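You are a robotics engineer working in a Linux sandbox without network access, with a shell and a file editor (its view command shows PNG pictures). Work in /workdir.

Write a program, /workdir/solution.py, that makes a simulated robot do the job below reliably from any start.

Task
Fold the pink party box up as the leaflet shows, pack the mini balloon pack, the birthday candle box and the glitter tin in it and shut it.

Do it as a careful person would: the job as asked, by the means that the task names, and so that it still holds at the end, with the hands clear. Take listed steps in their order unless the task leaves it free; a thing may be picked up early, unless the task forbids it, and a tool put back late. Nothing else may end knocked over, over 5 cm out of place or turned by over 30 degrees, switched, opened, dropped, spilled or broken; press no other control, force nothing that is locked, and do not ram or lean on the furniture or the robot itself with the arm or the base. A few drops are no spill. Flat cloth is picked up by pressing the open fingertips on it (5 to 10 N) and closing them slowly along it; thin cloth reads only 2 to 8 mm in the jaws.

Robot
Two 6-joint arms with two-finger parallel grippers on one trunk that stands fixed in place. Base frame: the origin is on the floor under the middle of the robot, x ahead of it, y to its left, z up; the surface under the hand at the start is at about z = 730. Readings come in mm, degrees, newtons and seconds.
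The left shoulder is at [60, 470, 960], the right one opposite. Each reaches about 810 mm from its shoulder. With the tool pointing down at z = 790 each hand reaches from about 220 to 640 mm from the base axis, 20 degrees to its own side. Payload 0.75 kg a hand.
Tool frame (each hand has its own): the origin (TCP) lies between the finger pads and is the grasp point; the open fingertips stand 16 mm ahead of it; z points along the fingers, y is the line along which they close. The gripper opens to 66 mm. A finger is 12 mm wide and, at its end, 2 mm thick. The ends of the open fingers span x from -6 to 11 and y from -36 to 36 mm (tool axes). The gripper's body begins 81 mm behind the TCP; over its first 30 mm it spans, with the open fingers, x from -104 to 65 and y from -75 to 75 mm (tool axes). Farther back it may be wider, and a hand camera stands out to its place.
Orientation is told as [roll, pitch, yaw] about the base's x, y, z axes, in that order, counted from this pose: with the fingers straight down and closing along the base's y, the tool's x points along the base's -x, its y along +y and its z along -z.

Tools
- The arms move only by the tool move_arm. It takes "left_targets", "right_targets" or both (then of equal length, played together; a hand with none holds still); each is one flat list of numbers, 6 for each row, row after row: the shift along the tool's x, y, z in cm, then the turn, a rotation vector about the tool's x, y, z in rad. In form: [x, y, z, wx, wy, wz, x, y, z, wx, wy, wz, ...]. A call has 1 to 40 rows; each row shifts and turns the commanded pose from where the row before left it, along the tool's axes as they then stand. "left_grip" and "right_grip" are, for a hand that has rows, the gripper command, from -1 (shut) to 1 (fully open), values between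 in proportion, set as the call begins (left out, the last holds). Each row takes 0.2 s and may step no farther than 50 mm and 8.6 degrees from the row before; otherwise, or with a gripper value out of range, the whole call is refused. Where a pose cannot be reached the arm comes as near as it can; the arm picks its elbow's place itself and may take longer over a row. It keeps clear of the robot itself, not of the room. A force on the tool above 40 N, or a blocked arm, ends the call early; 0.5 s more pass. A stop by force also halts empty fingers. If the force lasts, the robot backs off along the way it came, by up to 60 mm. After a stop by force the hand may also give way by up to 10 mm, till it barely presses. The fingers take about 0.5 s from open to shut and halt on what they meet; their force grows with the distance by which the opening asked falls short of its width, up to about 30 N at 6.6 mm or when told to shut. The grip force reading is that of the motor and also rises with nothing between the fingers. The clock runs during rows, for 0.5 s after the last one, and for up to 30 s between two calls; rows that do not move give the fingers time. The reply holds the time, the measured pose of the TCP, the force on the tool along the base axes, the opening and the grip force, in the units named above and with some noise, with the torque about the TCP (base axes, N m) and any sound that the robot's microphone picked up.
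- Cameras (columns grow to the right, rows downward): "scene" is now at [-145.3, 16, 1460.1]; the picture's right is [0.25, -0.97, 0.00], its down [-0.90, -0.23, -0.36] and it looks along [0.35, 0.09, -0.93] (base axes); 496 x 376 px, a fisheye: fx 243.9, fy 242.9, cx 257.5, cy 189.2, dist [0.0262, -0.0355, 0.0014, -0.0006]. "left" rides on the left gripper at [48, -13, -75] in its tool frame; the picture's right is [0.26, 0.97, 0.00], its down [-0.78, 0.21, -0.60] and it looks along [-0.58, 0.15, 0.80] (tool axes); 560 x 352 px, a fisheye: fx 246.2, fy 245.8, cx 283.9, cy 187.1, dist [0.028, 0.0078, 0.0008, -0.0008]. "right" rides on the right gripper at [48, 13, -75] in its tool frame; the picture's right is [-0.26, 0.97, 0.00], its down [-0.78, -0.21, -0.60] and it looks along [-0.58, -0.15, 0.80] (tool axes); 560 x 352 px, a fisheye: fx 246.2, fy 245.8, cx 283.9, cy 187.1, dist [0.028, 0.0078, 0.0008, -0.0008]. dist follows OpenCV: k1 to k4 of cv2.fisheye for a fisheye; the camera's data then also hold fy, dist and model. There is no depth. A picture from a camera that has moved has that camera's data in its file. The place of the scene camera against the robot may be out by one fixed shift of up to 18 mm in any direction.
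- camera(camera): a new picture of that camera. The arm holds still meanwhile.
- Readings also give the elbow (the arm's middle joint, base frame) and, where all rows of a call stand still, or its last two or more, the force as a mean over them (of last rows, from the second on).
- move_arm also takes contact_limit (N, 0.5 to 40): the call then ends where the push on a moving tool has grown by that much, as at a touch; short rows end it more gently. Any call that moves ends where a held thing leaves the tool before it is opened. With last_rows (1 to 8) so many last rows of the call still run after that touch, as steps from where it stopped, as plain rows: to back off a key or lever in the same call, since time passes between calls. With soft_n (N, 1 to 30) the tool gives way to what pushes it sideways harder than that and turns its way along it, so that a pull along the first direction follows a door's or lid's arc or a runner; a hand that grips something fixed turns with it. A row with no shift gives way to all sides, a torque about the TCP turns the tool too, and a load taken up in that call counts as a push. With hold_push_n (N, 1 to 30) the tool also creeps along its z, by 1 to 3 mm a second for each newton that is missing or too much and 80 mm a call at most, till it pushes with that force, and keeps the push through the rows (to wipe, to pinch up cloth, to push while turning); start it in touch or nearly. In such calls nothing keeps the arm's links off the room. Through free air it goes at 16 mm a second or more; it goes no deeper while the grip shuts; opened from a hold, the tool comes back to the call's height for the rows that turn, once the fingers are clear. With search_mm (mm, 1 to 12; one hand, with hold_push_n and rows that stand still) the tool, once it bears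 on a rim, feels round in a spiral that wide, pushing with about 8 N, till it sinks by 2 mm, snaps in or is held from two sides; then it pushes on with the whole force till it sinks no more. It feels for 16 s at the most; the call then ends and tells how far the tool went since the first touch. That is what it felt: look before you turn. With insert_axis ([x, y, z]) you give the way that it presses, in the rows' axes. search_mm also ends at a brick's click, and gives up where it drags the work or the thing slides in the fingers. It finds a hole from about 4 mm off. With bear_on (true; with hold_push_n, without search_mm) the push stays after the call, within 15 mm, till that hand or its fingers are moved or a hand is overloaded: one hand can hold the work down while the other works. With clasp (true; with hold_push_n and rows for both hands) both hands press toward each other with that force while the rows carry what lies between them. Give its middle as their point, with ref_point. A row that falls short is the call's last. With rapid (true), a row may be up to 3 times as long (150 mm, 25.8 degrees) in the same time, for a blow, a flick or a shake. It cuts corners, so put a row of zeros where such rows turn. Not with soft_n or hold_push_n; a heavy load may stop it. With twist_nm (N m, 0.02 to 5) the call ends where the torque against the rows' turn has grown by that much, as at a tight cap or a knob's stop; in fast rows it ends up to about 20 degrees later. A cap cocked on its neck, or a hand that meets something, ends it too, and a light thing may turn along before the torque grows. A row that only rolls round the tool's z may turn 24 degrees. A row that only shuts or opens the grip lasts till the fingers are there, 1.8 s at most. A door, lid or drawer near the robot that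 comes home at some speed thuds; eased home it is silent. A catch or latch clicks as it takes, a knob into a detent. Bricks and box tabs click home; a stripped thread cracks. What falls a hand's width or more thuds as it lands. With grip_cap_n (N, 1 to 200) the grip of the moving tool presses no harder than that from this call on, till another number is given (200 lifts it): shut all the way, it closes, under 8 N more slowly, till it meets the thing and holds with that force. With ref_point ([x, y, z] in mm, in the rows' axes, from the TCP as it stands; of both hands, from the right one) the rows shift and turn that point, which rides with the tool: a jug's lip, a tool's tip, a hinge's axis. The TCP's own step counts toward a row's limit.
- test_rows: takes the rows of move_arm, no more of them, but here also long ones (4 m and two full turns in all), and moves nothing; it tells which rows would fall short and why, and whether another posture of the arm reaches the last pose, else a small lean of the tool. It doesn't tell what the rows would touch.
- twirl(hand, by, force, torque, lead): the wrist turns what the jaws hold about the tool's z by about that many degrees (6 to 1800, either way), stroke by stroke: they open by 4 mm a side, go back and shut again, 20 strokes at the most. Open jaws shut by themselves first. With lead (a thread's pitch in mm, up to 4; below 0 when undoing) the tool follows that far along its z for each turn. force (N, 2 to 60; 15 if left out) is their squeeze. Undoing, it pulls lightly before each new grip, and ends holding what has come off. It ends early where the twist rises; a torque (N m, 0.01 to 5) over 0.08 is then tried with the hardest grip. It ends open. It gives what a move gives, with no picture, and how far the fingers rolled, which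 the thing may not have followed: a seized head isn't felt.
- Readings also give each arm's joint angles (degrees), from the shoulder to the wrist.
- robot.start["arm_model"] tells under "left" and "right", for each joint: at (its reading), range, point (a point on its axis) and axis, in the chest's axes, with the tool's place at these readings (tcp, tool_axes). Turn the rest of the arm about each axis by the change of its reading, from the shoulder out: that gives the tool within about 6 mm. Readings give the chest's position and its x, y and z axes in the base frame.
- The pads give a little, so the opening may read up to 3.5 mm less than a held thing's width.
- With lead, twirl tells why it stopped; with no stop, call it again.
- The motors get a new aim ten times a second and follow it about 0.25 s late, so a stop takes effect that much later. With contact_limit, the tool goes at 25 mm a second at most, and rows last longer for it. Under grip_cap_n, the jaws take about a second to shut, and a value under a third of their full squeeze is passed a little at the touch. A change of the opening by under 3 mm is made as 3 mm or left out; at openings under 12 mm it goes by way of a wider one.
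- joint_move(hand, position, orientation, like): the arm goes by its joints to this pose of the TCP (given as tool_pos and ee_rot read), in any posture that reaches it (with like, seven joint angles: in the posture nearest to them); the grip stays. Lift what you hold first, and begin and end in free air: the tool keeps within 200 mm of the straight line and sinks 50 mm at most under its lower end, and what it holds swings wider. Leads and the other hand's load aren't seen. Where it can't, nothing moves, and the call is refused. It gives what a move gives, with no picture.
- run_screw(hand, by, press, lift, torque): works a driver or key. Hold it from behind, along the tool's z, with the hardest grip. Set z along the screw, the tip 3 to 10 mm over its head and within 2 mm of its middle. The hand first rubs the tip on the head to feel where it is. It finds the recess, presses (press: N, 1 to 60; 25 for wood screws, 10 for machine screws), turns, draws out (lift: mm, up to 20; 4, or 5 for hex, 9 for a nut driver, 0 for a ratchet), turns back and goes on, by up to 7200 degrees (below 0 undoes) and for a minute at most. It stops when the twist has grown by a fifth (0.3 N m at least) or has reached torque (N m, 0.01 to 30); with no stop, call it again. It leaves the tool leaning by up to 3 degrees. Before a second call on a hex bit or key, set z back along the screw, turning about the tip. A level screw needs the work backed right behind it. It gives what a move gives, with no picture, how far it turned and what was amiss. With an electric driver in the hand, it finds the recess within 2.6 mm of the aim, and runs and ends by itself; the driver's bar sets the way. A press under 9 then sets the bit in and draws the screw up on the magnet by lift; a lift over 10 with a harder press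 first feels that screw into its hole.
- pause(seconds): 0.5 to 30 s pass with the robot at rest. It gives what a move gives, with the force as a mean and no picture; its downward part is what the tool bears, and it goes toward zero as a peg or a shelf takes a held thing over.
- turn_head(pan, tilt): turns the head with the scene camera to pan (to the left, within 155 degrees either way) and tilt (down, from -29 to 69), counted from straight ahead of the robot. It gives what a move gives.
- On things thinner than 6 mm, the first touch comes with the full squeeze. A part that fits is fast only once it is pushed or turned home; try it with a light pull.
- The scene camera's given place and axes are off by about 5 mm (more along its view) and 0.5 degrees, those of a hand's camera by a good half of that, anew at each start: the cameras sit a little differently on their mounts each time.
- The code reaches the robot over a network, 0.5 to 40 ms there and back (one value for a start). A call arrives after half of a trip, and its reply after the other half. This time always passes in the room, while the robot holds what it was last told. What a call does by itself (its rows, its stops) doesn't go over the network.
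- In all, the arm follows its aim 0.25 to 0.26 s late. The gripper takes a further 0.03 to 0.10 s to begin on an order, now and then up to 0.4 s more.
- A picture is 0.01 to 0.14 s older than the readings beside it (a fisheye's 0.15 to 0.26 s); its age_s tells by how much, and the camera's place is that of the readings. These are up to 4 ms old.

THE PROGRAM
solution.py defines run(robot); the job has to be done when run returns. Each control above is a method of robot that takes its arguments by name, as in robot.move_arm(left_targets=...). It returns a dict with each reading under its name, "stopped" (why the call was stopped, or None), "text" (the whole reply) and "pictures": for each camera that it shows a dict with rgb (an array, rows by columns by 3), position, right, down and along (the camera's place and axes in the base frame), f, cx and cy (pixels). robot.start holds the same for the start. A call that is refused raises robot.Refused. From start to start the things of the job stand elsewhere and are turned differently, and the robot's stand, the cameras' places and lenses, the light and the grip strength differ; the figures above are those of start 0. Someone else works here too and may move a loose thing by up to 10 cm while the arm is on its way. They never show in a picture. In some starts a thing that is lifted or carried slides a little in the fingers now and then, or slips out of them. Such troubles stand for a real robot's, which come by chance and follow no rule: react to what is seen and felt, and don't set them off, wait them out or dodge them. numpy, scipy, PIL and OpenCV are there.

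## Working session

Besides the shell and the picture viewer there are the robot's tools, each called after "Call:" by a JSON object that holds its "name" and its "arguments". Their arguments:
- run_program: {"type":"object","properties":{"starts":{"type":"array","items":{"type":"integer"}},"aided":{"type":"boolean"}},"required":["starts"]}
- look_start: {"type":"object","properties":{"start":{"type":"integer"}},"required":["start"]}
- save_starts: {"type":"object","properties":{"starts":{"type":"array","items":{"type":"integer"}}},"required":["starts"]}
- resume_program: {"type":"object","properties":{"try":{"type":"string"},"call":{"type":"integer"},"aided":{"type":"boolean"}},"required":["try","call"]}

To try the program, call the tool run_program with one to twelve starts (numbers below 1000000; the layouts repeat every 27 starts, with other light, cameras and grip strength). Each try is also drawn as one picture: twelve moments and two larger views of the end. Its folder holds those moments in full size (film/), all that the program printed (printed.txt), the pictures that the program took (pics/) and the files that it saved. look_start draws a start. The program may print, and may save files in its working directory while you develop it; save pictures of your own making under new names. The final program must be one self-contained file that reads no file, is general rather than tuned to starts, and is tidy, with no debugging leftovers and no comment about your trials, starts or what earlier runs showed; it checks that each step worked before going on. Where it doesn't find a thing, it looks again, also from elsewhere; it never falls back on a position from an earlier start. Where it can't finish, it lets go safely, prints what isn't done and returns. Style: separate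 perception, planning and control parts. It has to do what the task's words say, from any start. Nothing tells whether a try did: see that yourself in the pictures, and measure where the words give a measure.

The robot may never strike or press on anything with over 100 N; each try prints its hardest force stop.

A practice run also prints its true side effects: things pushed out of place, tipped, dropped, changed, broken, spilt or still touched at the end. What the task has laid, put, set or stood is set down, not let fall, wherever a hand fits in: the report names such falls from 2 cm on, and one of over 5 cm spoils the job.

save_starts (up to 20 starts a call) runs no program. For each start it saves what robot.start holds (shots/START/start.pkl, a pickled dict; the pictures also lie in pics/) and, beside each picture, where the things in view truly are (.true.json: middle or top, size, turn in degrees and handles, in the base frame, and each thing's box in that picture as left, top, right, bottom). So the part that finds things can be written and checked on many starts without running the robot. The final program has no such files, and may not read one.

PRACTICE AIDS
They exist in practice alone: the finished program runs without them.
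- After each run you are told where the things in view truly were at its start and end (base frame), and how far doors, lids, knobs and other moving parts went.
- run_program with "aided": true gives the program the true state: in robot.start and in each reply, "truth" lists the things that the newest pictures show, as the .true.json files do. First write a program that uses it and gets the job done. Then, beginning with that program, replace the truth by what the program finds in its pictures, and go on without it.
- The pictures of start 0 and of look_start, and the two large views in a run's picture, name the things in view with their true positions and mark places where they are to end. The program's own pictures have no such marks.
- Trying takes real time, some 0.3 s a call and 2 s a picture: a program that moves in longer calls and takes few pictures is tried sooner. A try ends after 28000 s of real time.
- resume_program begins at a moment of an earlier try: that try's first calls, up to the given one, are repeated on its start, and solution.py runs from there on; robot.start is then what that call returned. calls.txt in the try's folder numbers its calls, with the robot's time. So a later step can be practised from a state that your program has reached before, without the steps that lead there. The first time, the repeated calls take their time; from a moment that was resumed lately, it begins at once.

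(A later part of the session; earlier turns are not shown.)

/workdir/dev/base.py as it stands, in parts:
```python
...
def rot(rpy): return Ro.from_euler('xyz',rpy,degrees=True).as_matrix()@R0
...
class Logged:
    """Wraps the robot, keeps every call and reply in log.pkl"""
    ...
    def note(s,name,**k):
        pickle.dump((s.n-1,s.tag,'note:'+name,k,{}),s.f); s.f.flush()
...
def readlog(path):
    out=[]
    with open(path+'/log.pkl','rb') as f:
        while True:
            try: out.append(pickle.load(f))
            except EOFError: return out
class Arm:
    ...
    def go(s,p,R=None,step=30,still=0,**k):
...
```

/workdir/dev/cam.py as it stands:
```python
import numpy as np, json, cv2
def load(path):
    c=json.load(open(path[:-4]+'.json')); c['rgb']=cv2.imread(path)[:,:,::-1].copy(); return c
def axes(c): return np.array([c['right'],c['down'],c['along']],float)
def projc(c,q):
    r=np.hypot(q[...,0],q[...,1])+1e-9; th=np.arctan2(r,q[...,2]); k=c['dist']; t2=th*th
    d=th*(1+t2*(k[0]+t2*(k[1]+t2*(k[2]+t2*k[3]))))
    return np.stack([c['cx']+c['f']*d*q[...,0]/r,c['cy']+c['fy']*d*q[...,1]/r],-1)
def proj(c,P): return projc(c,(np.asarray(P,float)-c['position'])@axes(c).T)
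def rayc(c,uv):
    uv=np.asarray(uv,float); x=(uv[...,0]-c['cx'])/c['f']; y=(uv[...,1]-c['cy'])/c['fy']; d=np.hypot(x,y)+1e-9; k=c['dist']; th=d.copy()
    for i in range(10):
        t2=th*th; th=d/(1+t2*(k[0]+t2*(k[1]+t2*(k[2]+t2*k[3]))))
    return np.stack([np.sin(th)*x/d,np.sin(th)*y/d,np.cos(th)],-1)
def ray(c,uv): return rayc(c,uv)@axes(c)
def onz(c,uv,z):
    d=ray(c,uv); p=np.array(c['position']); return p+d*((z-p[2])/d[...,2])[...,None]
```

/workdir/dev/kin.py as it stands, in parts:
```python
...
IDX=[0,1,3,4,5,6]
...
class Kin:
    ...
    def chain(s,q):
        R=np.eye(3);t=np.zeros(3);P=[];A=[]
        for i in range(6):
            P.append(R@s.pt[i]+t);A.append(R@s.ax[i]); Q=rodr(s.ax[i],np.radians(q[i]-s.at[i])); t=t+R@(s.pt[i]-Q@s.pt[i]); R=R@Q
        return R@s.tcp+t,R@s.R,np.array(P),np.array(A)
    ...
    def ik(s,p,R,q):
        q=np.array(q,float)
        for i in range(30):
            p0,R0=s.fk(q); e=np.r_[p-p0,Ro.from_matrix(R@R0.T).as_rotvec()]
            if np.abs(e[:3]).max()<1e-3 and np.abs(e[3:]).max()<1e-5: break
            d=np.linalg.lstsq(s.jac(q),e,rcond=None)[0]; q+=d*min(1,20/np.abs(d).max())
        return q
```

```bash
cd /workdir; cat > dev/cal1.py <<'EOF'
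import sys;sys.path.insert(0,'/workdir/dev')
from flat import *; from kin import *
np.set_printoptions(suppress=True,linewidth=220,precision=2)
CORR=np.array([0.05,-0.7,-0.2,0.8,-0.2,-0.25,-0.2,0,0,0.3,1.05,-0.15,-0.35,1.1,0.55,0,0.2,0.05,-0.2])
def grav(K,q):
    p,R,P,A=K.chain(q)
    ms=[(1,0.8,(P[1]+P[2])/2),(2,0.32,(P[2]+P[3])/2),(3,0.41,(P[3]+P[4])/2),(4,0.12,P[4]+R[:,2]*45),(5,0.75,p-R[:,2]*100-R[:,0]*10)]
    return np.array([sum(np.cross((c-P[j])/1000,[0,0,-9.81*m])@A[j] for i,m,c in ms if i>=j) for j in range(6)])
def prep(run,side):
    st,Rb,tb,out=pickle.load(open(run+'/fits.pkl','rb')); K=Kin(st,side); D=[]; prev=K.at
    for r in out:
        if r['side']!=side: continue
        q=np.array(r['last'][side+'_joint angles'])[IDX]; p=np.array(r['last'][side+'_tool_pos']); R=rot(r['last'][side+'_ee_rot'])
        q=K.ik(p,R,q); c0=r['c0']
        r.update(q=q,g=grav(K,q),dq=np.sign(q-prev),Rc=R.T@axes(c0).T,pc=R.T@(c0['position']-p),W=(r['P']+r['N']*CORR[r['I']][:,None])@Rb.T+tb,err=q-K.ik(r['cmd']['p'],r['cmd']['R'],q)); prev=q; D.append(r)
    Rc=Ro.from_matrix(np.array([r['Rc'] for r in D])).mean().as_matrix(); pc=np.mean([r['pc'] for r in D],0)
    return K,D,Rc,pc,tb
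def solve(K,D,Rc,pc,tb,feat,nf,prior=None):
    def pose(x,r):
        p,R=K.fk(r['q']+x[:6]+feat(x[18:],r)); Q=Ro.from_rotvec(np.radians(x[12:15])).as_matrix(); p=Q@(p-tb)+tb+x[15:18]; R=Q@R
        return p+R@(pc+x[6:9]),R@Ro.from_rotvec(np.radians(x[9:12])).as_matrix()@Rc
    def res(x):
        o=[]
        for r in D:
            p,R=pose(x,r); o.append(((projc(r['c0'],(r['W'][::3]-p)@R)-r['tgt'][::3])*r['n'][::3]).sum(1))
        return np.concatenate(o+[x[:6]/5,x[6:9]/3,x[9:12]/.4,x[12:15]/[.05,.05,.3],x[15:18]/.4,x[18:]/5])
    s=least_squares(res,np.zeros(18+nf),loss='soft_l1',f_scale=0.5)
    E=[]
    for r in D:
        p,R=pose(s.x,r); c=r['c']; tip=p+R@[0,0,100]; tip2=c['position']+axes(c).T@[0,0,100]
        E.append(np.r_[tip2-tip,np.degrees(Ro.from_matrix(axes(c).T@R.T).as_rotvec())])
    return s.x,np.median(abs(s.fun)),np.array(E)
if __name__=='__main__':
  for run in ['runs/006_start9','runs/006_start13']:
    a=prep(run,'left'); print(run,a[3],np.std([r['pc'] for r in a[1]],0))
    for name,feat,nf in [('off',lambda x,r:0,0),('grav',lambda x,r:x*r['g'],6),('grav+sgn',lambda x,r:x[:6]*r['g']+x[6:]*np.tanh(r['g']*30),12),('grav+dq',lambda x,r:x[:6]*r['g']+x[6:]*r['dq'],12),('g+s+dq',lambda x,r:x[:6]*r['g']+x[6:12]*np.tanh(r['g']*30)+x[12:]*r['dq'],18)]:
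        x,e,E=solve(*a,feat,nf); print(name,round(e,3),np.median(abs(E),0),'\n   ',x)
EOF
time python3 dev/cal1.py
```

```text
runs/006_start9 [ 48.65 -12.9  -75.36] [0.7  0.99 0.38]
off 0.269 [0.62 1.99 0.58 0.29 0.15 0.14] 
    [ 0.25 -0.17  0.33 -0.52  1.5   3.26 -3.38  1.4   5.48  0.26  0.01 -0.02  0.29 -0.06 -0.16  6.96 -0.18  0.12]
grav 0.269 [0.59 2.02 0.55 0.29 0.15 0.15] 
    [ 0.28 -0.19  0.3  -0.52  1.48  3.26 -3.38  1.4   5.31  0.26  0.01 -0.02  0.27 -0.08 -0.13  7.31 -0.19  0.1   0.    0.    0.03  0.02 -0.04 -0.34]
grav+sgn 0.263 [0.59 2.01 0.54 0.28 0.15 0.14] 
    [ 0.28 -0.09  0.15 -0.52  1.48  3.26 -3.37  1.42  5.29  0.26  0.01 -0.02  0.28 -0.08 -0.14  7.31 -0.18  0.09  0.    0.    0.03  0.1  -0.05  5.93  0.   -0.09  0.15 -0.02  0.   -0.28]
grav+dq 0.263 [0.55 2.   0.55 0.29 0.14 0.16] 
    [ 0.25 -0.17  0.25 -0.52  1.48  3.26 -3.4   1.42  5.27  0.26  0.01 -0.02  0.28 -0.06 -0.17  6.95 -0.17  0.06 -0.    0.    0.03 -0.03 -0.02 -0.24 -0.02 -0.01 -0.   -0.02  0.01 -0.01]
g+s+dq 0.259 [0.56 1.99 0.53 0.28 0.15 0.16] 
    [ 0.25 -0.08  0.12 -0.51  1.47  3.26 -3.39  1.45  5.25  0.26  0.01 -0.02  0.29 -0.06 -0.18  6.91 -0.17  0.05 -0.   -0.    0.03  0.07 -0.02  6.12  0.   -0.08  0.12 -0.03 -0.   -0.28 -0.02 -0.01 -0.   -0.02  0.01 -0.01]
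runs/006_start13 [ 47.91 -12.52 -75.43] [0.72 0.64 0.39]
off 0.324 [0.68 2.11 0.47 0.21 0.2  0.19] 
    [ 0.61  0.14  0.08 -1.58  0.35  1.1  -3.17 -0.86  4.17  0.05 -0.08  0.01  0.21 -0.16  0.38  2.34 -0.23  1.68]
grav 0.325 [0.7  1.99 0.53 0.23 0.2  0.18] 
    [ 0.66  0.11 -0.01 -1.58  0.3   1.1  -3.13 -0.88  4.3   0.05 -0.09  0.01  0.17 -0.23  0.42  3.11 -0.23  2.44 -0.    0.01  0.07  0.13  0.11 -0.58]
grav+sgn 0.327 [0.74 1.87 0.54 0.22 0.2  0.18] 
    [ 0.67 -0.    0.03 -1.58  0.31  1.13 -3.15 -0.87  4.23  0.05 -0.08  0.01  0.17 -0.23  0.4   3.27 -0.23  2.14  0.    0.01  0.06 -0.05  0.02 -0.95 -0.   -0.    0.03  0.06  0.03  0.03]
grav+dq 0.329 [0.72 1.91 0.58 0.23 0.2  0.18] 
    [ 0.67  0.03  0.01 -1.58  0.3   1.13 -3.14 -0.89  4.42  0.04 -0.08  0.01  0.17 -0.25  0.42  3.39 -0.23  2.5   0.    0.01  0.08  0.13  0.12  0.27  0.02  0.    0.02 -0.02  0.01  0.04]
g+s+dq 0.326 [0.72 1.8  0.56 0.22 0.21 0.18] 
    [ 0.68 -0.04  0.03 -1.58  0.31  1.16 -3.18 -0.88  4.33  0.04 -0.07  0.01  0.16 -0.26  0.4   3.55 -0.23  2.26  0.    0.02  0.08 -0.04 -0.   -1.05  0.   -0.04  0.03  0.05  0.04  0.07  0.02 -0.    0.02 -0.02  0.    0.04]
real	0m37.248s
user	0m56.594s
sys	0m0.107s
```

```bash
cd /workdir; cat > dev/t2.py <<'EOF'
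from cal1 import *
K,D,Rc,pc,tb=prep('runs/006_start9','left')
np.set_printoptions(precision=1)
for r in D[::2]:
    c,c0=r['c'],r['c0']; R=rot(r['last']['left_ee_rot']); p=np.array(r['last']['left_tool_pos'])
    Rt=axes(c).T@Rc.T; pt=c['position']-Rt@pc
    print(r['q'].round(0),'pc',r['pc']-pc,'Rc',np.degrees(Ro.from_matrix(r['Rc']@Rc.T).as_rotvec()),'dp',pt-p,'dR',np.degrees(Ro.from_matrix(Rt@R.T).as_rotvec()),r['last']['left_contact_force'])
EOF
cd dev; python3 -c "
import os;os.chdir('/workdir');exec(open('dev/t2.py').read().replace('from cal1','import sys;sys.path.insert(0,\"dev\")\nfrom cal1'))"
```

```text
[26. 41. 80.  4. 75. 26.] pc [ 1.1 -0.1  0.4] Rc [-0.1 -0.1 -0. ] dp [ 2.8  1.4 -4.7] dR [2.9 0.8 2.9] [-11.8, 5.0, 2.0]
[ 52.  43.  71. -26.  91.  37.] pc [ 0.9  0.1 -0.3] Rc [-0.1 -0.1 -0. ] dp [ 9.2  3.6 -3.5] dR [ 2.  -1.8  3.3] [-7.8, 10.5, 0.8]
[ 38.  14. 113.  -2.  40. -12.] pc [ 0.  -0.7 -0.4] Rc [-0.   0.1  0. ] dp [ 6.   5.  -6.7] dR [0.1 1.6 2. ] [-2.0, 3.0, -3.8]
[ 47.  24. 116. -37.  27.  -3.] pc [-0.5 -0.5 -0.9] Rc [-0.  0.  0.] dp [ 9.   6.1 -4.8] dR [-0.2  0.5  2. ] [6.9, -7.0, -3.9]
[ 20.  55.  40.  12. 115. -82.] pc [-0.8 -1.5  0.8] Rc [-0.   0.1 -0.1] dp [-0.9 -3.3 -2.5] dR [3.  1.7 1.9] [-13.4, 4.5, 0.7]
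[  -5.   52.   62.   32.  100. -120.] pc [-1.6 -0.8  0.5] Rc [ 0.   0.2 -0. ] dp [-1.1 -9.5  1.5] dR [2.  3.4 0.8] [-14.3, -2.1, 2.2]
[ 34.  35.  92.   3.  71. -84.] pc [-1.2 -1.1  0.2] Rc [-0.   0.2 -0. ] dp [-0.1  3.6 -2.9] dR [2.3 0.8 2.2] [9.8, -5.4, -2.8]
[ 54.  51.  61. -22.  93. -26.] pc [ 0.  -0.6 -0.2] Rc [-0.   0.1  0. ] dp [ 6.   8.1 -1.8] dR [ 0.8 -1.   2.3] [-8.0, 12.5, 2.4]
[ 17.  12. 115.  20.  54. -46.] pc [-0.2 -1.2 -0.1] Rc [-0.   0.1  0. ] dp [ 2.4 -7.2 -1.6] dR [2.  2.8 2.4] [-8.4, 1.6, 0.4]
[  7.  39.  81.  35.  86. -31.] pc [ 0.6 -1.2  0.8] Rc [-0.1  0.  -0. ] dp [-0.1 -4.1 -3.7] dR [1.7 2.9 1.2] [-10.6, 0.3, 2.4]
[30. 28. 98. 13. 50. 19.] pc [ 0.6 -0.1 -0.2] Rc [-0.1 -0.   0. ] dp [ 2.8  3.7 -6. ] dR [0.8 1.7 2.2] [-8.9, 5.9, 1.5]
[ 20.  13. 134.  68.  20. -26.] pc [ 0.5 -0.3 -0. ] Rc [-0.  -0.1  0.1] dp [ 4.4 -6.4 -4.3] dR [-0.9  2.3  1.6] [6.7, -2.5, -2.8]
[ 26.  21. 112.  19.  50.  61.] pc [ 0.8  0.7 -0.2] Rc [-0.  -0.1  0. ] dp [ 1.9  0.7 -4.8] dR [1.8 2.2 2.7] [8.3, -5.4, -3.5]
[ 26.  18. 120.  50.  32.  39.] pc [0.8 0.8 0.1] Rc [ 0.  -0.1  0.1] dp [ 0.6 -0.5 -6.9] dR [-0.2  2.8  1.3] [8.5, -4.1, -3.8]
[ 54.  26.  92. -20.  69. 153.] pc [-0.7  0.9 -0.4] Rc [ 0.1 -0.   0. ] dp [ 5.   6.4 -2.3] dR [ 1.4 -0.6  3.2] [6.9, -8.0, -2.5]
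[ 13.  46.  76.  37.  82. 121.] pc [-0.8  1.6  0.6] Rc [ 0.1 -0.1  0. ] dp [-6.1 -2.2 -2. ] dR [2.3 2.6 0.7] [-11.3, 2.5, 2.7]
[ 37.  47.  69.  -5.  93. 127.] pc [-0.3  1.5  0. ] Rc [ 0.2 -0.1 -0. ] dp [-0.8  6.7 -0. ] dR [ 2.9 -0.6  2.1] [-10.6, 9.0, 1.9]
[ 8. 35. 77. 29. 90. 79.] pc [0.6 1.2 0.2] Rc [ 0.  -0.1  0. ] dp [-2.4 -0.1 -3.2] dR [2.  2.6 1.6] [-11.9, 2.2, 0.5]
[ 54.  51.  52. -16.  98. 107.] pc [-0.1  1.3 -0.6] Rc [ 0.1 -0.1 -0. ] dp [ 5.  11.4 -0.3] dR [ 1.4 -1.1  2.8] [11.0, -16.3, -2.6]
[  9.  16. 113.  39.  59.  17.] pc [1.  0.4 0.1] Rc [-0. -0.  0.] dp [ 1.3 -4.6 -5.2] dR [1.  3.1 1.6] [10.5, -2.6, -2.0]
```

```bash
cd /workdir; cat > dev/cal2.py <<'EOF'
import sys;sys.path.insert(0,'/workdir/dev')
from cal1 import *
np.set_printoptions(precision=2)
def info(r):
    c=r['c']; R=axes(c).T; p=c['position']
    f=lambda x:((projc(r['c0'],(r['W']-p-x[:3])@(Ro.from_rotvec(x[3:]).as_matrix()@R))-r['tgt'])*r['n']).sum(1)
    s=least_squares(f,np.zeros(6),loss='cauchy',f_scale=0.5,x_scale=[1]*3+[.01]*3)
    r['pm']=p+s.x[:3]; r['Rm']=Ro.from_rotvec(s.x[3:]).as_matrix()@R; r['L']=np.linalg.cholesky(s.jac.T@s.jac/4).T
def run(K,D,Rc,pc,tb,names):
    sz=dict(off=6,cp=3,cr=3,bp=3,br=3,gain=6,grav=6,sgn=6,dq=6,len=4,sin=12,scale=1,tilt=6)
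    pr=dict(off=5,cp=4,cr=.5,bp=20,br=3,gain=5,grav=3,sgn=2,dq=2,len=10,sin=3,scale=3,tilt=2)
    sl={};n=0
    for k in names: sl[k]=slice(n,n+sz[k]); n+=sz[k]
    P=np.concatenate([[pr[k]]*sz[k] for k in names]); qm=np.mean([r['q'] for r in D],0)
    def pose(x,r):
        g=lambda k:x[sl[k]] if k in sl else np.zeros(sz[k])
        q=r['q']; a=np.radians(q)
        q=q+g('off')+g('gain')*(q-qm)/100+g('grav')*r['g']+g('sgn')*np.tanh(r['g']*30)+g('dq')*r['dq']+g('sin')[:6]*np.sin(a)+g('sin')[6:]*np.cos(a)
        p,R,Pj,A=K.chain(q); u=lambda v:v/np.linalg.norm(v)
        p=p+g('len')[0]*u(Pj[2]-Pj[1])+g('len')[1]*u(Pj[4]-Pj[2])+g('len')[2]*A[1]+g('len')[3]*A[4]
        Q=Ro.from_rotvec(np.radians(g('br'))).as_matrix(); p=Q@(p-Pj[1])+Pj[1]+g('bp'); R=Q@R
        p=p+R@(pc+g('cp')); p=tb+(p-tb)*(1+g('scale')/100)
        return p,R@Ro.from_rotvec(np.radians(g('cr'))).as_matrix()@Rc
    def err(x,r):
        p,R=pose(x,r); return np.r_[p-r['pm'],Ro.from_matrix(R@r['Rm'].T).as_rotvec()]
    s=least_squares(lambda x:np.concatenate([r['L']@err(x,r) for r in D]+[x/P]),np.zeros(n),loss='soft_l1')
    E=np.array([err(s.x,r) for r in D]); tip=np.array([e[:3]+np.cross(e[3:],r['Rm'][:,2]*100) for e,r in zip(E,D)])
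    print(round(s.cost,1),'tip',np.median(abs(tip),0),'ang',np.degrees(np.median(abs(E[:,3:]),0)),' '.join('%s%s'%(k,s.x[sl[k]]) for k in names))
if __name__=='__main__':
  for rn in ['runs/006_start9','runs/006_start13']:
    a=prep(rn,'left'); a=a[:3]+(np.array([48,-13,-75.]),a[4]); [info(r) for r in a[1]]
    B=['off','cp','cr','bp']
    for e in [[],['br'],['gain'],['len'],['scale'],['sin'],['grav','sgn'],['br','len','gain']]: run(*a,B+e)
EOF
time python3 dev/cal2.py
```

```text
79.8 tip [0.26 1.47 0.35] ang [0.27 0.12 0.1 ] off[ 0.4  -0.03  0.29 -0.58  1.45  3.24] cp[-2.71  1.37  5.43] cr[ 0.22 -0.01 -0.04] bp[7.57 0.5  1.36]
61.8 tip [0.33 1.06 0.43] ang [0.19 0.11 0.1 ] off[ 0.31 -0.12  0.31 -0.52  1.5   3.25] cp[-2.73  1.49  5.09] cr[ 0.26  0.   -0.04] bp[ 7.35 -0.55  1.11] br[ 0.28 -0.09 -0.11]
67.7 tip [0.26 1.31 0.33] ang [0.27 0.09 0.11] off[ 0.35 -0.    0.41 -0.58  1.34  3.19] cp[-2.38  1.23  4.42] cr[ 0.2  -0.06 -0.04] bp[7.68 0.04 1.09] gain[-0.45 -0.47 -0.4  -0.09 -0.14  0.1 ]
58.0 tip [0.31 1.18 0.29] ang [0.28 0.11 0.1 ] off[ 0.34 -0.08  0.37 -0.67  1.43  3.22] cp[-2.64  1.45  2.83] cr[ 0.24 -0.02 -0.04] bp[10.69 -0.84 -0.4 ] len[-2.54 -2.23 -1.24 -0.3 ]
68.0 tip [0.23 1.31 0.28] ang [0.29 0.12 0.1 ] off[ 0.38 -0.12  0.34 -0.57  1.48  3.22] cp[-2.33  1.19  3.78] cr[ 0.21 -0.01 -0.04] bp[8.   0.69 0.82] scale[-0.83]
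63.6 tip [0.23 1.21 0.34] ang [0.28 0.08 0.12] off[ 0.45 -0.05  0.6  -0.38  1.4   3.17] cp[-2.39  1.19  4.48] cr[ 0.18 -0.06 -0.03] bp[ 7.65 -0.13  1.4 ] sin[-0.32 -0.32 -0.15 -0.09 -0.19  0.12  0.04  0.25  0.38 -0.21  0.11 -0.03]
76.6 tip [0.28 1.28 0.33] ang [0.28 0.12 0.1 ] off[ 0.39  0.02  0.18 -0.58  1.39  3.24] cp[-2.6   1.35  5.92] cr[ 0.22 -0.05 -0.04] bp[7.91 0.26 2.18] grav[ 0.   -0.01  0.05  0.19  0.11  0.8 ] sgn[-0.    0.    0.03 -0.   -0.   -0.08]
44.9 tip [0.22 0.83 0.34] ang [0.18 0.11 0.11] off[ 0.28 -0.19  0.23 -0.55  1.53  3.24] cp[-2.51  1.37  2.7 ] cr[ 0.24 -0.03 -0.04] bp[10.58 -1.72 -0.21] br[ 0.29  0.07 -0.1 ] len[-2.73 -2.44 -0.95  0.14] gain[-0.12  0.17  0.19  0.01  0.11  0.07]
95.6 tip [0.5  1.28 0.41] ang [0.26 0.14 0.11] off[ 0.26  0.07  0.06 -1.62  0.37  1.1 ] cp[-3.02 -0.44  4.05] cr[ 0.04 -0.14  0.  ] bp[ 0.92 -2.    1.48]
79.7 tip [0.49 1.24 0.45] ang [0.14 0.14 0.11] off[ 0.2   0.17  0.08 -1.57  0.36  1.12] cp[-3.33 -0.34  3.7 ] cr[ 0.08 -0.07  0.  ] bp[ 0.56 -3.    1.33] br[ 0.2  -0.2  -0.07]
80.6 tip [0.48 1.03 0.41] ang [0.23 0.14 0.12] off[ 0.19  0.06  0.25 -1.65  0.17  1.05] cp[-2.91 -0.56  2.43] cr[ 0.02 -0.13  0.01] bp[ 0.75 -2.71  0.76] gain[-0.54 -0.68 -0.68  0.09 -0.34  0.05]
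64.0 tip [0.43 0.84 0.4 ] ang [0.16 0.12 0.12] off[ 0.16  0.02  0.13 -1.75  0.33  1.06] cp[-2.96 -0.24  0.8 ] cr[ 0.09 -0.1   0.  ] bp[ 4.78 -3.59 -1.07] len[-2.7  -3.06 -1.21 -0.45]
75.7 tip [0.49 1.06 0.37] ang [0.24 0.13 0.12] off[ 0.23  0.03  0.06 -1.63  0.39  1.08] cp[-2.5  -0.61  1.74] cr[ 0.04 -0.11  0.  ] bp[ 1.23 -2.1   1.1 ] scale[-1.09]
77.4 tip [0.42 1.12 0.44] ang [0.24 0.14 0.11] off[ 0.89  0.22  0.19 -1.78  0.3   1.06] cp[-2.91 -0.63  2.36] cr[ 0.   -0.14  0.01] bp[ 0.57 -2.55  0.73] sin[-0.58 -0.45  0.01  0.12 -0.21  0.06 -0.55  0.14  0.47  0.15  0.19 -0.03]
88.1 tip [0.5  1.07 0.37] ang [0.22 0.13 0.11] off[ 0.3  -0.36  0.17 -1.62  0.33  1.15] cp[-3.02 -0.46  4.1 ] cr[ 0.03 -0.13  0.  ] bp[ 1.93 -2.22  0.92] grav[-0.    0.03  0.05 -0.05 -0.04 -0.26] sgn[-0.   -0.06  0.03  0.06  0.04  0.01]
57.7 tip [0.47 0.71 0.41] ang [0.11 0.13 0.12] off[ 0.13  0.14  0.06 -1.65  0.31  1.05] cp[-3.08 -0.29  0.63] cr[ 0.09 -0.08  0.  ] bp[ 3.91 -4.14 -0.52] br[ 0.16 -0.08 -0.05] len[-2.69 -2.68 -0.99  0.05] gain[-0.12 -0.13 -0.09  0.07 -0.08  0.03]
real	0m54.790s
user	0m54.531s
sys	0m0.067s
```

```bash
cd /workdir; cat > dev/cal3.py <<'EOF'
import sys;sys.path.insert(0,'/workdir/dev')
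from cal1 import *
from cal2 import info
from scipy.sparse import lil_matrix
sets=[prep(rn,s) for rn in ['runs/006_start9','runs/006_start13'] for s in('left','right')]
H=np.array(HALF,float); nS=len(H)
def nominal(side):
    m=1 if side=='left' else -1
    al=np.array([-0.58,0.15*m,0.8]); ri=np.array([0.26*m,0.97,0]); return np.array([48,-13*m,-75.])
for K,D,Rc,pc,tb in sets:
    print(np.round(Rc.T,4).tolist())
    for r in D:
        r['Rb']=None
runs=[pickle.load(open(rn+'/fits.pkl','rb'))[1] for rn in ['runs/006_start9','runs/006_start13']]
for K,D,Rc,pc,tb in sets:
    for r in D:
        h=H[r['I']]; a=np.c_[r['P'][:,0],abs(r['P'][:,1])]; r['f']=np.linalg.norm(a-h[:,:2],axis=1)/np.linalg.norm(h[:,2:]-h[:,:2],axis=1)
def res(x,split=False):
    seg=x[:2*nS].reshape(-1,2); k=x[2*nS:2*nS+2]; o=[]
    for i,(K,D,Rc,pc,tb) in enumerate(sets):
        y=x[2*nS+2+i*17:][:17]; Rb=Rz(y[15]*0)@runs[i//2]; pc=nominal(D[0]['side']); oo=[]
        for r in D:
            p,R=K.fk(r['q']+y[:6]); p=p+y[12:15]; pp=p+R@(pc+y[6:9]); RR=R@Ro.from_rotvec(np.radians(y[9:12])).as_matrix()@Rc
            s=slice(None,None,2); I=r['I'][s]; f=r['f'][s]
            W=(r['P'][s]+r['N'][s]*(seg[I,0]*(1-f)+seg[I,1]*f+k[0]/r['sc'][s]+k[1]*np.maximum(r['facing'][s],0))[:,None])@Rb.T+tb
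            c=dict(r['c0']); c['f']=c['f']*(1+y[16]/100); c['fy']=c['fy']*(1+y[16]/100)
            oo.append(((projc(c,(W-pp)@RR)-r['tgt'][s])*r['n'][s]).sum(1))
        if split: print(np.median(abs(np.concatenate(oo))).round(3),y)
        o+=oo+[y/np.array([5]*6+[4]*3+[.5]*3+[10]*3+[1,1])]
    return np.concatenate(o+[seg.ravel()/3])
s=least_squares(res,np.zeros(2*nS+2+17*4),loss='soft_l1',f_scale=0.4,max_nfev=12)
res(s.x,True); print(s.x[2*nS:2*nS+2]); seg=s.x[:2*nS].reshape(-1,2)
d=H[:,2:]-H[:,:2]; d/=np.linalg.norm(d,axis=1)[:,None]; n=np.c_[-d[:,1],d[:,0]]
print(np.round(H+np.c_[n*seg[:,:1],n*seg[:,1:]],1).tolist())
EOF
time python3 dev/cal3.py
```

```text
[[0.2553, 0.9669, -0.0007], [-0.7757, 0.2044, -0.5971], [-0.5772, 0.153, 0.8021]]
[[-0.2561, 0.9666, 0.0005], [-0.7746, -0.2049, -0.5983], [-0.5782, -0.1537, 0.8013]]
[[0.2562, 0.9666, 0.0001], [-0.7759, 0.2057, -0.5963], [-0.5764, 0.1527, 0.8027]]
[[-0.2566, 0.9665, -0.0006], [-0.7761, -0.2064, -0.5959], [-0.5761, -0.1524, 0.803]]
0.54 [-0.09  0.18 -0.27 -0.76  1.72  1.57 -0.71 -0.05  0.84  0.28 -0.06 -1.35  2.77 -1.39 -0.13  0.    1.26]
0.329 [-0.05 -0.85  0.91  0.77 -0.87  1.72 -0.3   0.89 -0.3  -0.32 -0.26  0.89 -0.52 -0.12  0.2  -0.   -0.43]
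0.414 [ 0.36 -0.03 -0.02 -1.61  0.52  0.94 -0.78 -0.69  0.82  0.09 -0.24 -0.17  0.85 -0.88  0.16 -0.    0.96]
0.367 [-1.01 -0.03 -0.37  2.57  1.76 -2.06  0.26 -1.1  -0.21  0.01  0.14 -1.05  0.5  -0.25  0.08  0.   -0.68]
[0.52 0.68]
[[-106.5, 14.0, -106.4, 76.0], [-104.4, 84.0, -103.9, 97.0], [-101.5, 104.5, -91.9, 121.4], [-87.0, 125.7, -61.0, 125.7], [-52.9, 128.0, -53.0, 136.0], [-48.7, 148.0, -46.0, 193.0], [-42.0, 197.0, -12.0, 197.0], [12.0, 197.2, 42.0, 197.2], [45.8, 193.0, 48.3, 148.0], [52.7, 136.0, 52.9, 128.0], [61.0, 126.3, 87.0, 126.2], [91.8, 121.4, 101.4, 104.5], [103.7, 97.0, 104.0, 90.0], [123.5, 97.6, 135.6, 107.5], [136.8, 108.4, 148.8, 115.7], [156.0, 117.4, 181.0, 117.4], [185.2, 113.0, 197.4, 76.1], [211.0, 67.1, 234.0, 67.0], [254.3, 44.0, 254.4, 1.0]]
real	0m22.751s
user	0m24.858s
sys	0m0.172s
```

```bash
cd /workdir; sed -i 's/Rz(y\[15\]\*0)/Rz(y[15])/; s/max_nfev=12/max_nfev=60,x_scale="jac"/; s/\[10\]\*3+\[1,1\]/[10]*3+[.3,1]/' dev/cal3.py; sed -i 's/^s=least_squares(res,np.zeros(2\*nS+2+17\*4),/s=least_squares(res,np.zeros(2*nS+2+17*4),max_nfev=5,x_scale="jac")\ns=least_squares(res,s.x,/' dev/cal3.py; time python3 dev/cal3.py | tail -6
```

```text
0.213 [ 0.38  0.06  0.22 -0.58  1.5   3.23 -2.33  1.37  3.64  0.24 -0.03 -0.03  7.33  0.96  1.16  0.02 -0.08]
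0.229 [-0.3  -0.38  0.25  0.75 -0.84  2.5  -0.48  1.21 -1.64 -0.3   0.    0.   -4.68 -1.68  0.61  0.03  0.07]
0.262 [ 0.2   0.17 -0.01 -1.64  0.38  1.02 -2.61 -0.48  2.28  0.03 -0.16  0.    0.44 -2.37  1.44 -0.01 -0.09]
0.203 [-0.31 -0.26 -0.06  2.6   1.74 -2.74  1.87 -0.1  -2.63  0.01  0.07 -0.01  9.55 -4.38 -1.   -0.07  0.17]
[0.02 1.84]
[[-107.5, 14.0, -107.3, 76.0], [-105.1, 84.0, -104.1, 97.0], [-102.5, 105.1, -92.7, 121.9], [-87.0, 127.8, -61.0, 127.9], [-53.7, 128.0, -53.2, 136.0], [-49.2, 148.0, -46.7, 193.0], [-42.0, 198.6, -12.0, 198.9], [12.0, 198.9, 42.0, 198.7], [46.4, 193.0, 48.8, 148.0], [52.7, 136.0, 53.3, 128.0], [61.0, 127.8, 87.0, 127.6], [92.2, 121.6, 102.0, 104.8], [103.6, 97.0, 104.0, 90.0], [122.7, 98.5, 135.0, 108.2], [136.2, 109.3, 148.2, 116.6], [156.0, 118.5, 181.0, 118.2], [185.6, 113.1, 198.4, 76.4], [211.0, 67.9, 234.0, 67.5], [255.2, 44.0, 255.3, 1.0]]
real	1m7.596s
user	1m13.755s
sys	0m0.172s
```

```bash
cd /workdir
cat > solution.py <<'EOF'
import sys; sys.path.insert(0,'/workdir/dev')
from base import *; from kin import *
def run(robot):
    robot=Logged(robot)
    L=Arm(robot,'left')
    L.go([300,480,900],rot([0,0,0]),grip=-1)
    p=np.array([300,480,790.]); L.go(p)
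    for ax in range(3):
        robot.tag='ax%d'%ax
        for d in [3]*7+[-3]*8+[3]*3:
            p[ax]+=d; L.go(p)
    robot.tag='pause'
    for i in range(3): robot.pause(seconds=1); robot.note('cmd',side='left',p=L.p,R=L.R)
    robot.tag='press'
    p=np.array([300,480,755.]); L.go(p)
    for d in [-2]*14+[2]*14:
        p[2]+=d; o=L.go(p,still=2)
        if o['stopped']: break
    L.go([300,480,800])
EOF
cat > dev/t1.py <<'EOF'
import sys;sys.path.insert(0,'/workdir/dev')
from base import *; from kin import *
np.set_printoptions(suppress=True,linewidth=200,precision=2)
log=readlog(sys.argv[1]); st=log[0][4]; K={s:Kin(st,s) for s in('left','right')}
for n,tag,name,k,o in log:
    if name in('move_arm','pause'): last=o
    if name=='note:cmd' and tag:
        s=k['side']; q=np.array(last[s+'_joint angles'])[IDX]; q=K[s].ik(last[s+'_tool_pos'],rot(last[s+'_ee_rot']),q); qc=K[s].ik(k['p'],k['R'],q)
        print(tag,k['p'],'e',q-qc,(last[s+'_tool_pos']-k['p']).round(1),last[s+'_contact_force'])
EOF
```

```text
(no output)
```

Call:
{"name": "run_program", "arguments": {"starts": [9]}}

```text
start 9: the program ran to its end; ended at 60 s after 71 calls; force stops 1, the hardest at 40 N; side effects: none; picture: runs/007_start9/film.png
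truly, at the start (base frame, mm): pink party box middle [358.0, 220.0, 731.0], turned -92.0 degrees; mini balloon pack middle [347.0, -141.0, 747.0], turned 90.0 degrees; pink party box inside top [362.0, 220.0, 733.0], turned -92.0 degrees; birthday candle box middle [517.0, -151.0, 747.0], turned 83.0 degrees; glitter tin middle [432.0, -146.0, 747.0], turned 86.0 degrees; pink party box back wall middle [437.0, 218.0, 731.0], turned to -0.0 degrees (shut 90.0, open 0.0); pink party box right back ear middle [433.0, 116.0, 731.0], turned to 0.0 degrees (shut 90.0, open 0.0); pink party box front wall middle [280.0, 222.0, 731.0], turned to 0.0 degrees (shut 90.0, open 0.0); pink party box right outer wall middle [355.0, 109.0, 731.0], turned to -0.0 degrees (shut 90.0, open 0.0); pink party box left back ear middle [439.0, 320.0, 731.0], turned to 0.0 degrees (shut 90.0, open 0.0); pink party box left outer wall middle [362.0, 331.0, 731.0], turned to -0.0 degrees (shut 90.0, open 0.0); pink party box lid middle [515.0, 215.0, 731.0], turned to -0.0 degrees (shut 90.0, open 0.0); pink party box right wall top middle [354.0, 78.0, 731.0], turned to -0.0 degrees (shut 90.0, open 0.0); pink party box right front ear middle [278.0, 120.0, 731.0], turned to -0.0 degrees (shut 90.0, open 0.0); pink party box left wall top middle [362.0, 362.0, 731.0], turned to -0.0 degrees (shut 90.0, open 0.0); pink party box right lid wing middle [513.0, 124.0, 731.0], turned to 0.0 degrees (shut 90.0, open 0.0)
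truly, at the end (base frame, mm): pink party box middle [358.0, 220.0, 731.0], turned -92.0 degrees; mini balloon pack middle [347.0, -141.0, 747.0], turned 90.0 degrees; pink party box inside top [362.0, 220.0, 733.0], turned -92.0 degrees; birthday candle box middle [517.0, -151.0, 747.0], turned 83.0 degrees; glitter tin middle [432.0, -146.0, 747.0], turned 86.0 degrees; pink party box left inner wall middle [363.0, 392.0, 731.0], turned to -0.0 degrees (shut 90.0, open 0.0); pink party box left wall top middle [362.0, 362.0, 731.0], turned to -0.0 degrees (shut 90.0, open 0.0); pink party box left front ear middle [284.0, 325.0, 731.0], turned to -0.0 degrees (shut 90.0, open 0.0); pink party box left outer wall middle [362.0, 331.0, 731.0], turned to -0.0 degrees (shut 90.0, open 0.0); pink party box left back ear middle [439.0, 320.0, 731.0], turned to 0.0 degrees (shut 90.0, open 0.0); pink party box front wall middle [280.0, 222.0, 731.0], turned to 0.0 degrees (shut 90.0, open 0.0); pink party box left lid wing middle [518.0, 307.0, 731.0], turned to 0.0 degrees (shut 90.0, open 0.0); pink party box back wall middle [437.0, 218.0, 731.0], turned to -0.0 degrees (shut 90.0, open 0.0); goods board middle [432.0, -146.0, 734.0], turned 86.0 degrees; pink party box lid middle [515.0, 215.0, 731.0], turned to -0.0 degrees (shut 90.0, open 0.0); pink party box right front ear middle [278.0, 120.0, 731.0], turned to -0.0 degrees (shut 90.0, open 0.0)
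truly, parts that move: pink party box back wall turns from 90 (shut) to 0 (open) degrees: -0 at the start, -0 to -0 on the way, -0 at the end; pink party box right back ear turns from 90 (shut) to 0 (open) degrees: 0 at the start, 0 to 0 on the way, 0 at the end; pink party box front wall turns from 90 (shut) to 0 (open) degrees: 0 at the start, 0 to 0 on the way, 0 at the end; pink party box right outer wall turns from 90 (shut) to 0 (open) degrees: -0 at the start, -0 to -0 on the way, -0 at the end; pink party box left back ear turns from 90 (shut) to 0 (open) degrees: 0 at the start, 0 to 0 on the way, 0 at the end; pink party box left outer wall turns from 90 (shut) to 0 (open) degrees: -0 at the start, -0 to -0 on the way, -0 at the end; pink party box lid turns from 90 (shut) to 0 (open) degrees: -0 at the start, -0 to -0 on the way, -0 at the end; pink party box right wall top turns from 90 (shut) to 0 (open) degrees: -0 at the start, -0 to -0 on the way, -0 at the end
```

```bash
cd /workdir; python3 dev/t1.py $(ls -d runs/*|tail -1) | sed 's/  */ /g' | awk 'NR<19||NR>36'
```

```text
ax0 [303. 480. 790.] e [ 0.3 -0.21 0.5 1.44 -0.36 -0.76] [-2. -3.8 -0.4] [-6.4, -1.3, 1.7]
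ax0 [306. 480. 790.] e [ 0.23 -0.34 0.53 1.42 -0.26 -0.81] [-2.2 -3.5 0.1] [-5.5, 0.8, 2.8]
ax0 [309. 480. 790.] e [ 0.19 -0.55 0.68 1.41 -0.2 -0.83] [-3. -3.4 0.6] [-6.9, 0.0, 1.7]
ax0 [312. 480. 790.] e [ 0.19 -0.52 0.64 1.4 -0.19 -0.82] [-2.8 -3.4 0.6] [-6.5, 2.0, 2.3]
ax0 [315. 480. 790.] e [ 0.19 -0.4 0.59 1.39 -0.27 -0.81] [-2.5 -3.4 0.2] [-7.0, 0.3, 1.4]
ax0 [318. 480. 790.] e [ 0.1 -0.26 0.38 1.56 -0.08 -1.05] [-1.8 -3.3 0.2] [-6.1, 0.4, 2.0]
ax0 [321. 480. 790.] e [ 0.1 -0.4 0.38 1.55 0.05 -1.03] [-1.9 -3.3 0.8] [-6.5, 0.7, 2.1]
ax0 [318. 480. 790.] e [ 0.12 0.02 -0.26 1.55 0.27 -1. ] [ 1.2 -3.3 0.6] [1.5, 0.8, 1.0]
ax0 [315. 480. 790.] e [ 0.16 0.33 -0.58 1.56 0.29 -0.98] [ 2.8 -3.4 0.1] [5.1, 0.3, -2.3]
ax0 [312. 480. 790.] e [ 0.14 0.57 -0.6 1.55 0.37 -0.99] [ 2. -3.3 -0.9] [7.4, 2.0, -4.4]
ax0 [309. 480. 790.] e [ 0.19 0.5 -0.71 1.56 0.45 -0.95] [ 2.8 -3.5 -0.3] [6.3, 0.9, -4.0]
ax0 [306. 480. 790.] e [ 0.19 0.62 -0.67 1.58 0.29 -0.97] [ 2.7 -3.5 -0.9] [6.5, 0.2, -5.6]
ax0 [303. 480. 790.] e [ 0.26 0.47 -0.61 1.6 0.28 -0.92] [ 2.7 -3.8 -0.4] [7.4, 0.6, -3.7]
ax0 [300. 480. 790.] e [ 0.31 0.59 -0.73 1.4 0.37 -0.71] [ 3. -3.6 -0.6] [6.7, 0.1, -5.1]
ax0 [297. 480. 790.] e [ 0.36 0.59 -0.68 1.41 0.32 -0.67] [ 2.8 -3.8 -0.7] [6.4, 0.2, -4.7]
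ax0 [300. 480. 790.] e [ 0.31 0.17 -0.03 1.59 0.3 -0.87] [-1.1 -4.1 -0.6] [1.3, -0.4, -4.7]
ax0 [303. 480. 790.] e [ 0.2 -0.16 0.35 1.59 0.15 -0.98] [-2.7 -3.7 -0.2] [-4.6, -0.8, -1.9]
ax0 [306. 480. 790.] e [ 0.3 -0.54 0.43 1.4 0.14 -0.72] [-2.2 -3.8 1.2] [-6.0, -0.1, 2.7]
ax2 [306. 486. 793.] e [ 0.59 0.52 0.03 1.5 0.1 -0.71] [-1.8 -5.3 -2.3] [0.3, -1.7, -6.2]
ax2 [306. 486. 796.] e [ 0.58 0.36 0.1 1.48 0.09 -0.68] [-1.8 -5.3 -1.8] [2.4, -2.5, -5.6]
ax2 [306. 486. 799.] e [ 0.4 0.23 0.16 1.63 0.17 -0.98] [-2.2 -4.9 -1.4] [1.1, -1.4, -5.7]
ax2 [306. 486. 802.] e [ 0.4 0.36 0.28 1.58 0.12 -0.93] [-3.3 -4.9 -2.3] [0.5, 0.2, -6.7]
ax2 [306. 486. 805.] e [ 0.35 0.25 0.36 1.56 0.04 -0.96] [-3.4 -4.7 -2.1] [1.8, -1.2, -7.3]
ax2 [306. 486. 808.] e [ 0.42 0.38 0.35 1.51 0.13 -0.93] [-3.9 -5. -2.6] [-1.9, -1.5, -6.8]
ax2 [306. 486. 811.] e [ 0.43 0.36 0.19 1.47 0.3 -0.88] [-3.2 -5. -2.1] [-1.4, -0.8, -6.9]
ax2 [306. 486. 808.] e [ 0.49 -0.27 0.06 1.37 0.56 -0.74] [-1.4 -4.9 1. ] [-0.3, 1.6, -0.9]
ax2 [306. 486. 805.] e [ 0.46 -0.62 -0.04 1.45 0.52 -0.84] [ 0.5 -4.8 2.8] [-1.8, 0.1, 3.6]
ax2 [306. 486. 802.] e [ 0.43 -0.68 -0.19 1.5 0.53 -0.93] [ 1.8 -4.6 3.5] [-0.5, 0.5, 2.7]
ax2 [306. 486. 799.] e [ 0.46 -0.65 -0.24 1.37 0.34 -0.69] [ 2.8 -4.4 3.5] [1.7, -0.2, 3.7]
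ax2 [306. 486. 796.] e [ 0.45 -0.51 -0.28 1.4 0.24 -0.75] [ 3.1 -4.3 3. ] [1.1, -1.0, 3.4]
ax2 [306. 486. 793.] e [ 0.47 -0.51 -0.36 1.43 0.32 -0.75] [ 3.5 -4.4 3.2] [1.6, -0.6, 3.9]
ax2 [306. 486. 790.] e [ 0.42 -0.59 -0.24 1.48 0.18 -0.86] [ 3.3 -4.2 3.2] [1.5, -0.8, 3.6]
ax2 [306. 486. 787.] e [ 0.42 -0.67 -0.27 1.49 0.39 -0.87] [ 3.1 -4.2 3.6] [1.8, -0.6, 4.8]
ax2 [306. 486. 790.] e [ 0.47 0.02 -0.21 1.42 0.04 -0.77] [ 1.8 -4.4 0.5] [1.3, -1.8, -0.5]
ax2 [306. 486. 793.] e [ 0.41 0.46 -0.1 1.55 -0.11 -0.93] [ 0.1 -4.5 -1.7] [4.1, -1.0, -5.6]
ax2 [306. 486. 796.] e [ 0.38 0.52 0.03 1.5 -0.1 -0.9 ] [-1.1 -4.4 -2.3] [3.4, -1.5, -6.8]
pause [306. 486. 796.] e [ 0.38 0.48 0.02 1.49 -0.05 -0.9 ] [-1.1 -4.4 -2.1] [3.2, -1.6, -6.9]
pause [306. 486. 796.] e [ 0.36 0.47 -0. 1.49 -0.01 -0.92] [-1. -4.3 -2. ] [2.3, -1.3, -5.5]
pause [306. 486. 796.] e [ 0.33 0.49 -0.03 1.49 -0.01 -0.94] [-0.9 -4.2 -2. ] [2.8, -0.8, -5.5]
press [300. 480. 755.] e [ 0.28 -0.76 -0.14 2.02 0.24 -1.6 ] [ 3.2 -3.6 3.5] [2.3, 1.8, 2.8]
press [300. 480. 753.] e [ 0.33 -0.49 -0.18 2.02 0.31 -1.56] [ 2.4 -3.8 2.4] [-0.6, 1.2, 4.2]
press [300. 480. 751.] e [ 0.33 -0.74 -0.15 2.05 0.53 -1.59] [ 2.3 -3.8 3.4] [-2.2, 0.3, 3.3]
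press [300. 480. 749.] e [ 0.36 -0.68 -0.14 2.08 0.55 -1.5 ] [ 1.9 -3.9 3.1] [-2.1, -0.8, 3.8]
press [300. 480. 747.] e [ 0.33 -0.58 -0.14 2.13 0.46 -1.58] [ 1.9 -3.8 2.7] [-1.1, 0.1, 4.1]
press [300. 480. 745.] e [ 0.33 -0.52 -0.06 2.22 0.22 -1.57] [ 1.9 -3.8 2.3] [-1.5, -0.3, 4.5]
press [300. 480. 743.] e [ 0.31 -0.61 -0.13 2.23 0.48 -1.61] [ 1.9 -3.7 2.8] [-2.5, 0.3, 7.8]
press [300. 480. 741.] e [ 0.28 -1.08 -0.03 2.27 0.74 -1.67] [ 1.9 -3.6 4.6] [-2.8, -0.3, 17.4]
press [300. 480. 739.] e [ 0.26 -1.54 -0.01 2.27 1.19 -1.69] [ 2. -3.5 6.5] [-6.2, 0.1, 22.6]
press [300. 480. 737.] e [ 0.26 -1.97 0. 2.27 1.61 -1.7 ] [ 2.1 -3.5 8.3] [-8.3, 2.2, 33.6]
press [300. 480. 735.] e [ 0.29 -2.6 0.04 2.86 2.32 -2.23] [ 1.8 -4.3 10.9] [-2.5, -1.5, 1.3]
press [300. 480. 800.] e [ 0.17 -1.58 0.28 1.42 1.73 -1.11] [-3.8 -3.6 5.8] [-0.4, 0.3, -5.7]
```

```bash
cd /workdir; python3 dev/t1.py $(ls -d runs/*|tail -1) | sed 's/  */ /g' | awk 'NR>18&&NR<37'; python3 -c "
import sys;sys.path.insert(0,'dev')
from base import *
for n,tag,name,k,o in readlog('runs/007_start9'):
    if o.get('stopped'): print(o['text'][:600]); print(o['stopped'])
    if n in(0,1,2,3) and o: print(o['left_joint angles'],o['left_tool_pos'],o['left_ee_rot'])
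"
```

```text
ax1 [306. 483. 790.] e [ 0.88 -0.54 0.39 1.4 0.18 -0.43] [-1.9 -6.3 1.3] [-5.1, -2.2, 2.2]
ax1 [306. 486. 790.] e [ 0.62 -0.57 0.41 1.4 0.21 -0.69] [-2. -5.2 1.4] [-6.1, -2.8, 1.2]
ax1 [306. 489. 790.] e [ 0.75 -0.47 0.44 1.4 0.09 -0.56] [-2. -5.8 0.9] [-4.5, -1.9, 2.9]
ax1 [306. 492. 790.] e [ 0.82 -0.56 0.38 1.41 0.13 -0.51] [-1.4 -6.1 1.4] [-6.7, -1.9, 3.0]
ax1 [306. 495. 790.] e [ 0.81 -0.46 0.23 1.61 0.21 -0.68] [-0.6 -6.4 1.4] [-6.1, -2.5, 2.3]
ax1 [306. 498. 790.] e [ 0.57 -0.56 0.31 1.6 0.24 -0.92] [-1.1 -5.4 1.6] [-3.8, -1.5, 1.7]
ax1 [306. 501. 790.] e [ 0.77 -0.57 0.33 1.58 0.34 -0.69] [-1.4 -6.3 1.6] [-6.5, -2.3, 1.2]
ax1 [306. 498. 790.] e [ 0.08 -0.44 0.27 1.58 0.27 -1.38] [-1.4 -3.3 1.2] [-5.0, 1.3, 3.2]
ax1 [306. 495. 790.] e [-0.09 -0.29 0.18 1.59 0.2 -1.46] [-1. -2.5 0.8] [-5.0, 1.3, 3.0]
ax1 [306. 492. 790.] e [-0.2 -0.12 0.12 1.59 0.08 -1.58] [-0.7 -2. 0.2] [-4.4, 1.6, 2.9]
ax1 [306. 489. 790.] e [-0.24 -0.09 0.08 1.6 0.08 -1.62] [-0.5 -1.8 0.2] [-3.8, 0.7, 1.3]
ax1 [306. 486. 790.] e [-0.26 -0.12 0.01 1.59 0.17 -1.54] [-0.2 -1.7 0.5] [-4.1, 1.5, 1.1]
ax1 [306. 483. 790.] e [-0.11 -0.05 -0.1 1.6 0.2 -1.39] [ 0.4 -2.3 0.5] [-1.7, 2.4, -0.2]
ax1 [306. 480. 790.] e [-0.27 -0.1 -0.07 1.6 0.21 -1.56] [ 0.2 -1.6 0.6] [1.1, 1.6, -2.9]
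ax1 [306. 477. 790.] e [-0.41 -0.03 -0.06 1.6 0.13 -1.7 ] [ 0.2 -1. 0.3] [1.4, 1.5, -2.7]
ax1 [306. 480. 790.] e [ 0.38 -0.04 -0.04 1.6 0.11 -0.91] [ 0.2 -4.4 0.3] [0.8, -1.3, -2.8]
ax1 [306. 483. 790.] e [ 0.66 -0.07 -0.08 1.59 0.28 -0.71] [ 0.1 -5.6 0.5] [0.5, -1.4, -3.0]
ax1 [306. 486. 790.] e [ 0.7 -0.08 -0.01 1.6 0.15 -0.68] [ 0.2 -5.8 0.4] [-1.3, -1.8, 0.1]
[38.2, 13.6, 0.0, 87.1, 0.0, 80.6, 38.0] [389.0, 211.0, 982.5] [0.7, 1.0, -0.2]
[-1.9, -13.0, 0.0, 136.3, 0.6, 57.0, -2.3] [300.2, 476.2, 901.0] [-0.6, 0.3, 0.0]
[-2.1, 6.2, 0.0, 144.2, 1.5, 29.1, -3.2] [301.7, 476.4, 791.4] [-0.7, -0.6, 0.2]
[-2.1, 6.7, 0.0, 144.0, 1.5, 29.3, -3.2] [301.0, 476.2, 789.6] [-0.7, -0.1, 0.2]
t: 58.7
left_tool_pos: [301.8, 475.7, 745.9]
left_ee_rot: [-0.9, -0.3, 0.2]
left_contact_force: [-2.5, -1.5, 1.3]
left_mean force: [-10.5, 2.4, 39.68]
left_wrist_torque: [0.06, -0.09, 0.06]
left_finger_gap: 0.0
left_gripper_force: 0.1
left_joint angles: [-2.0, 16.9, 0.0, 144.3, 2.8, 18.5, -4.5]
left_elbow: [203.9, 474.9, 1230.0]
right_tool_pos: [324.7, -138.4, 1053.3]
right_ee_rot: [-0.9, 0.8, 0.4]
right_contact_force: [-0.1, 0.6, -0.3]
right_mean force: [0.67, 0.28, 0.06]
right_wrist_torque: [-0.01, 0.0, 0.01]
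right_finger_gap: 66.0
right_gripper_force: 0.1
right_joint angles: [51.4, 13.7, 0.
stopped in row 3 (left hand): the force on the tool passed its limit at 40 N (the readings are from after the stop); the commanded pose is now the measured one
```

```bash
cd /workdir; cat > solution.py <<'EOF'
import sys; sys.path.insert(0,'/workdir/dev')
from base import *; from kin import *
np.set_printoptions(suppress=True,linewidth=200,precision=2)
def run(robot):
    robot=Logged(robot)
    for side,p0,r0 in(('left',[330,300,880],[0,0,20]),('right',[330,-100,880],[0,-20,50])):
        A=Arm(robot,side); K=Kin(robot.start,side)
        o=robot.joint_move(hand=side,position=p0,orientation=r0); A.p=np.array(p0,float); A.R=rot(r0)
        q=K.ik(A.p,A.R,np.array(o[side+'_joint angles'])[IDX])
        def err(o): return K.ik(o[side+'_tool_pos'],rot(o[side+'_ee_rot']),q)-q
        print(side,o['t'],err(o))
        for step,lab in((2,'slow'),(10,'mid'),(40,'fast')):
            E={1:[],-1:[]}
            for d in (1,1,-1,-1,-1,1):
                q=q+d*np.array([2,2,-2,2.5,2.5,2.5])*(1 if step==2 else 2); o=A.go(*K.fk(q),step=step); E[d].append(err(o))
            a,b=np.mean(E[1],0),np.mean(E[-1],0); print(lab,'band',abs(a-b)/2,'mid',(a+b)/2,'sd',np.std(E[1],0))
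EOF
```

```text
(no output)
```

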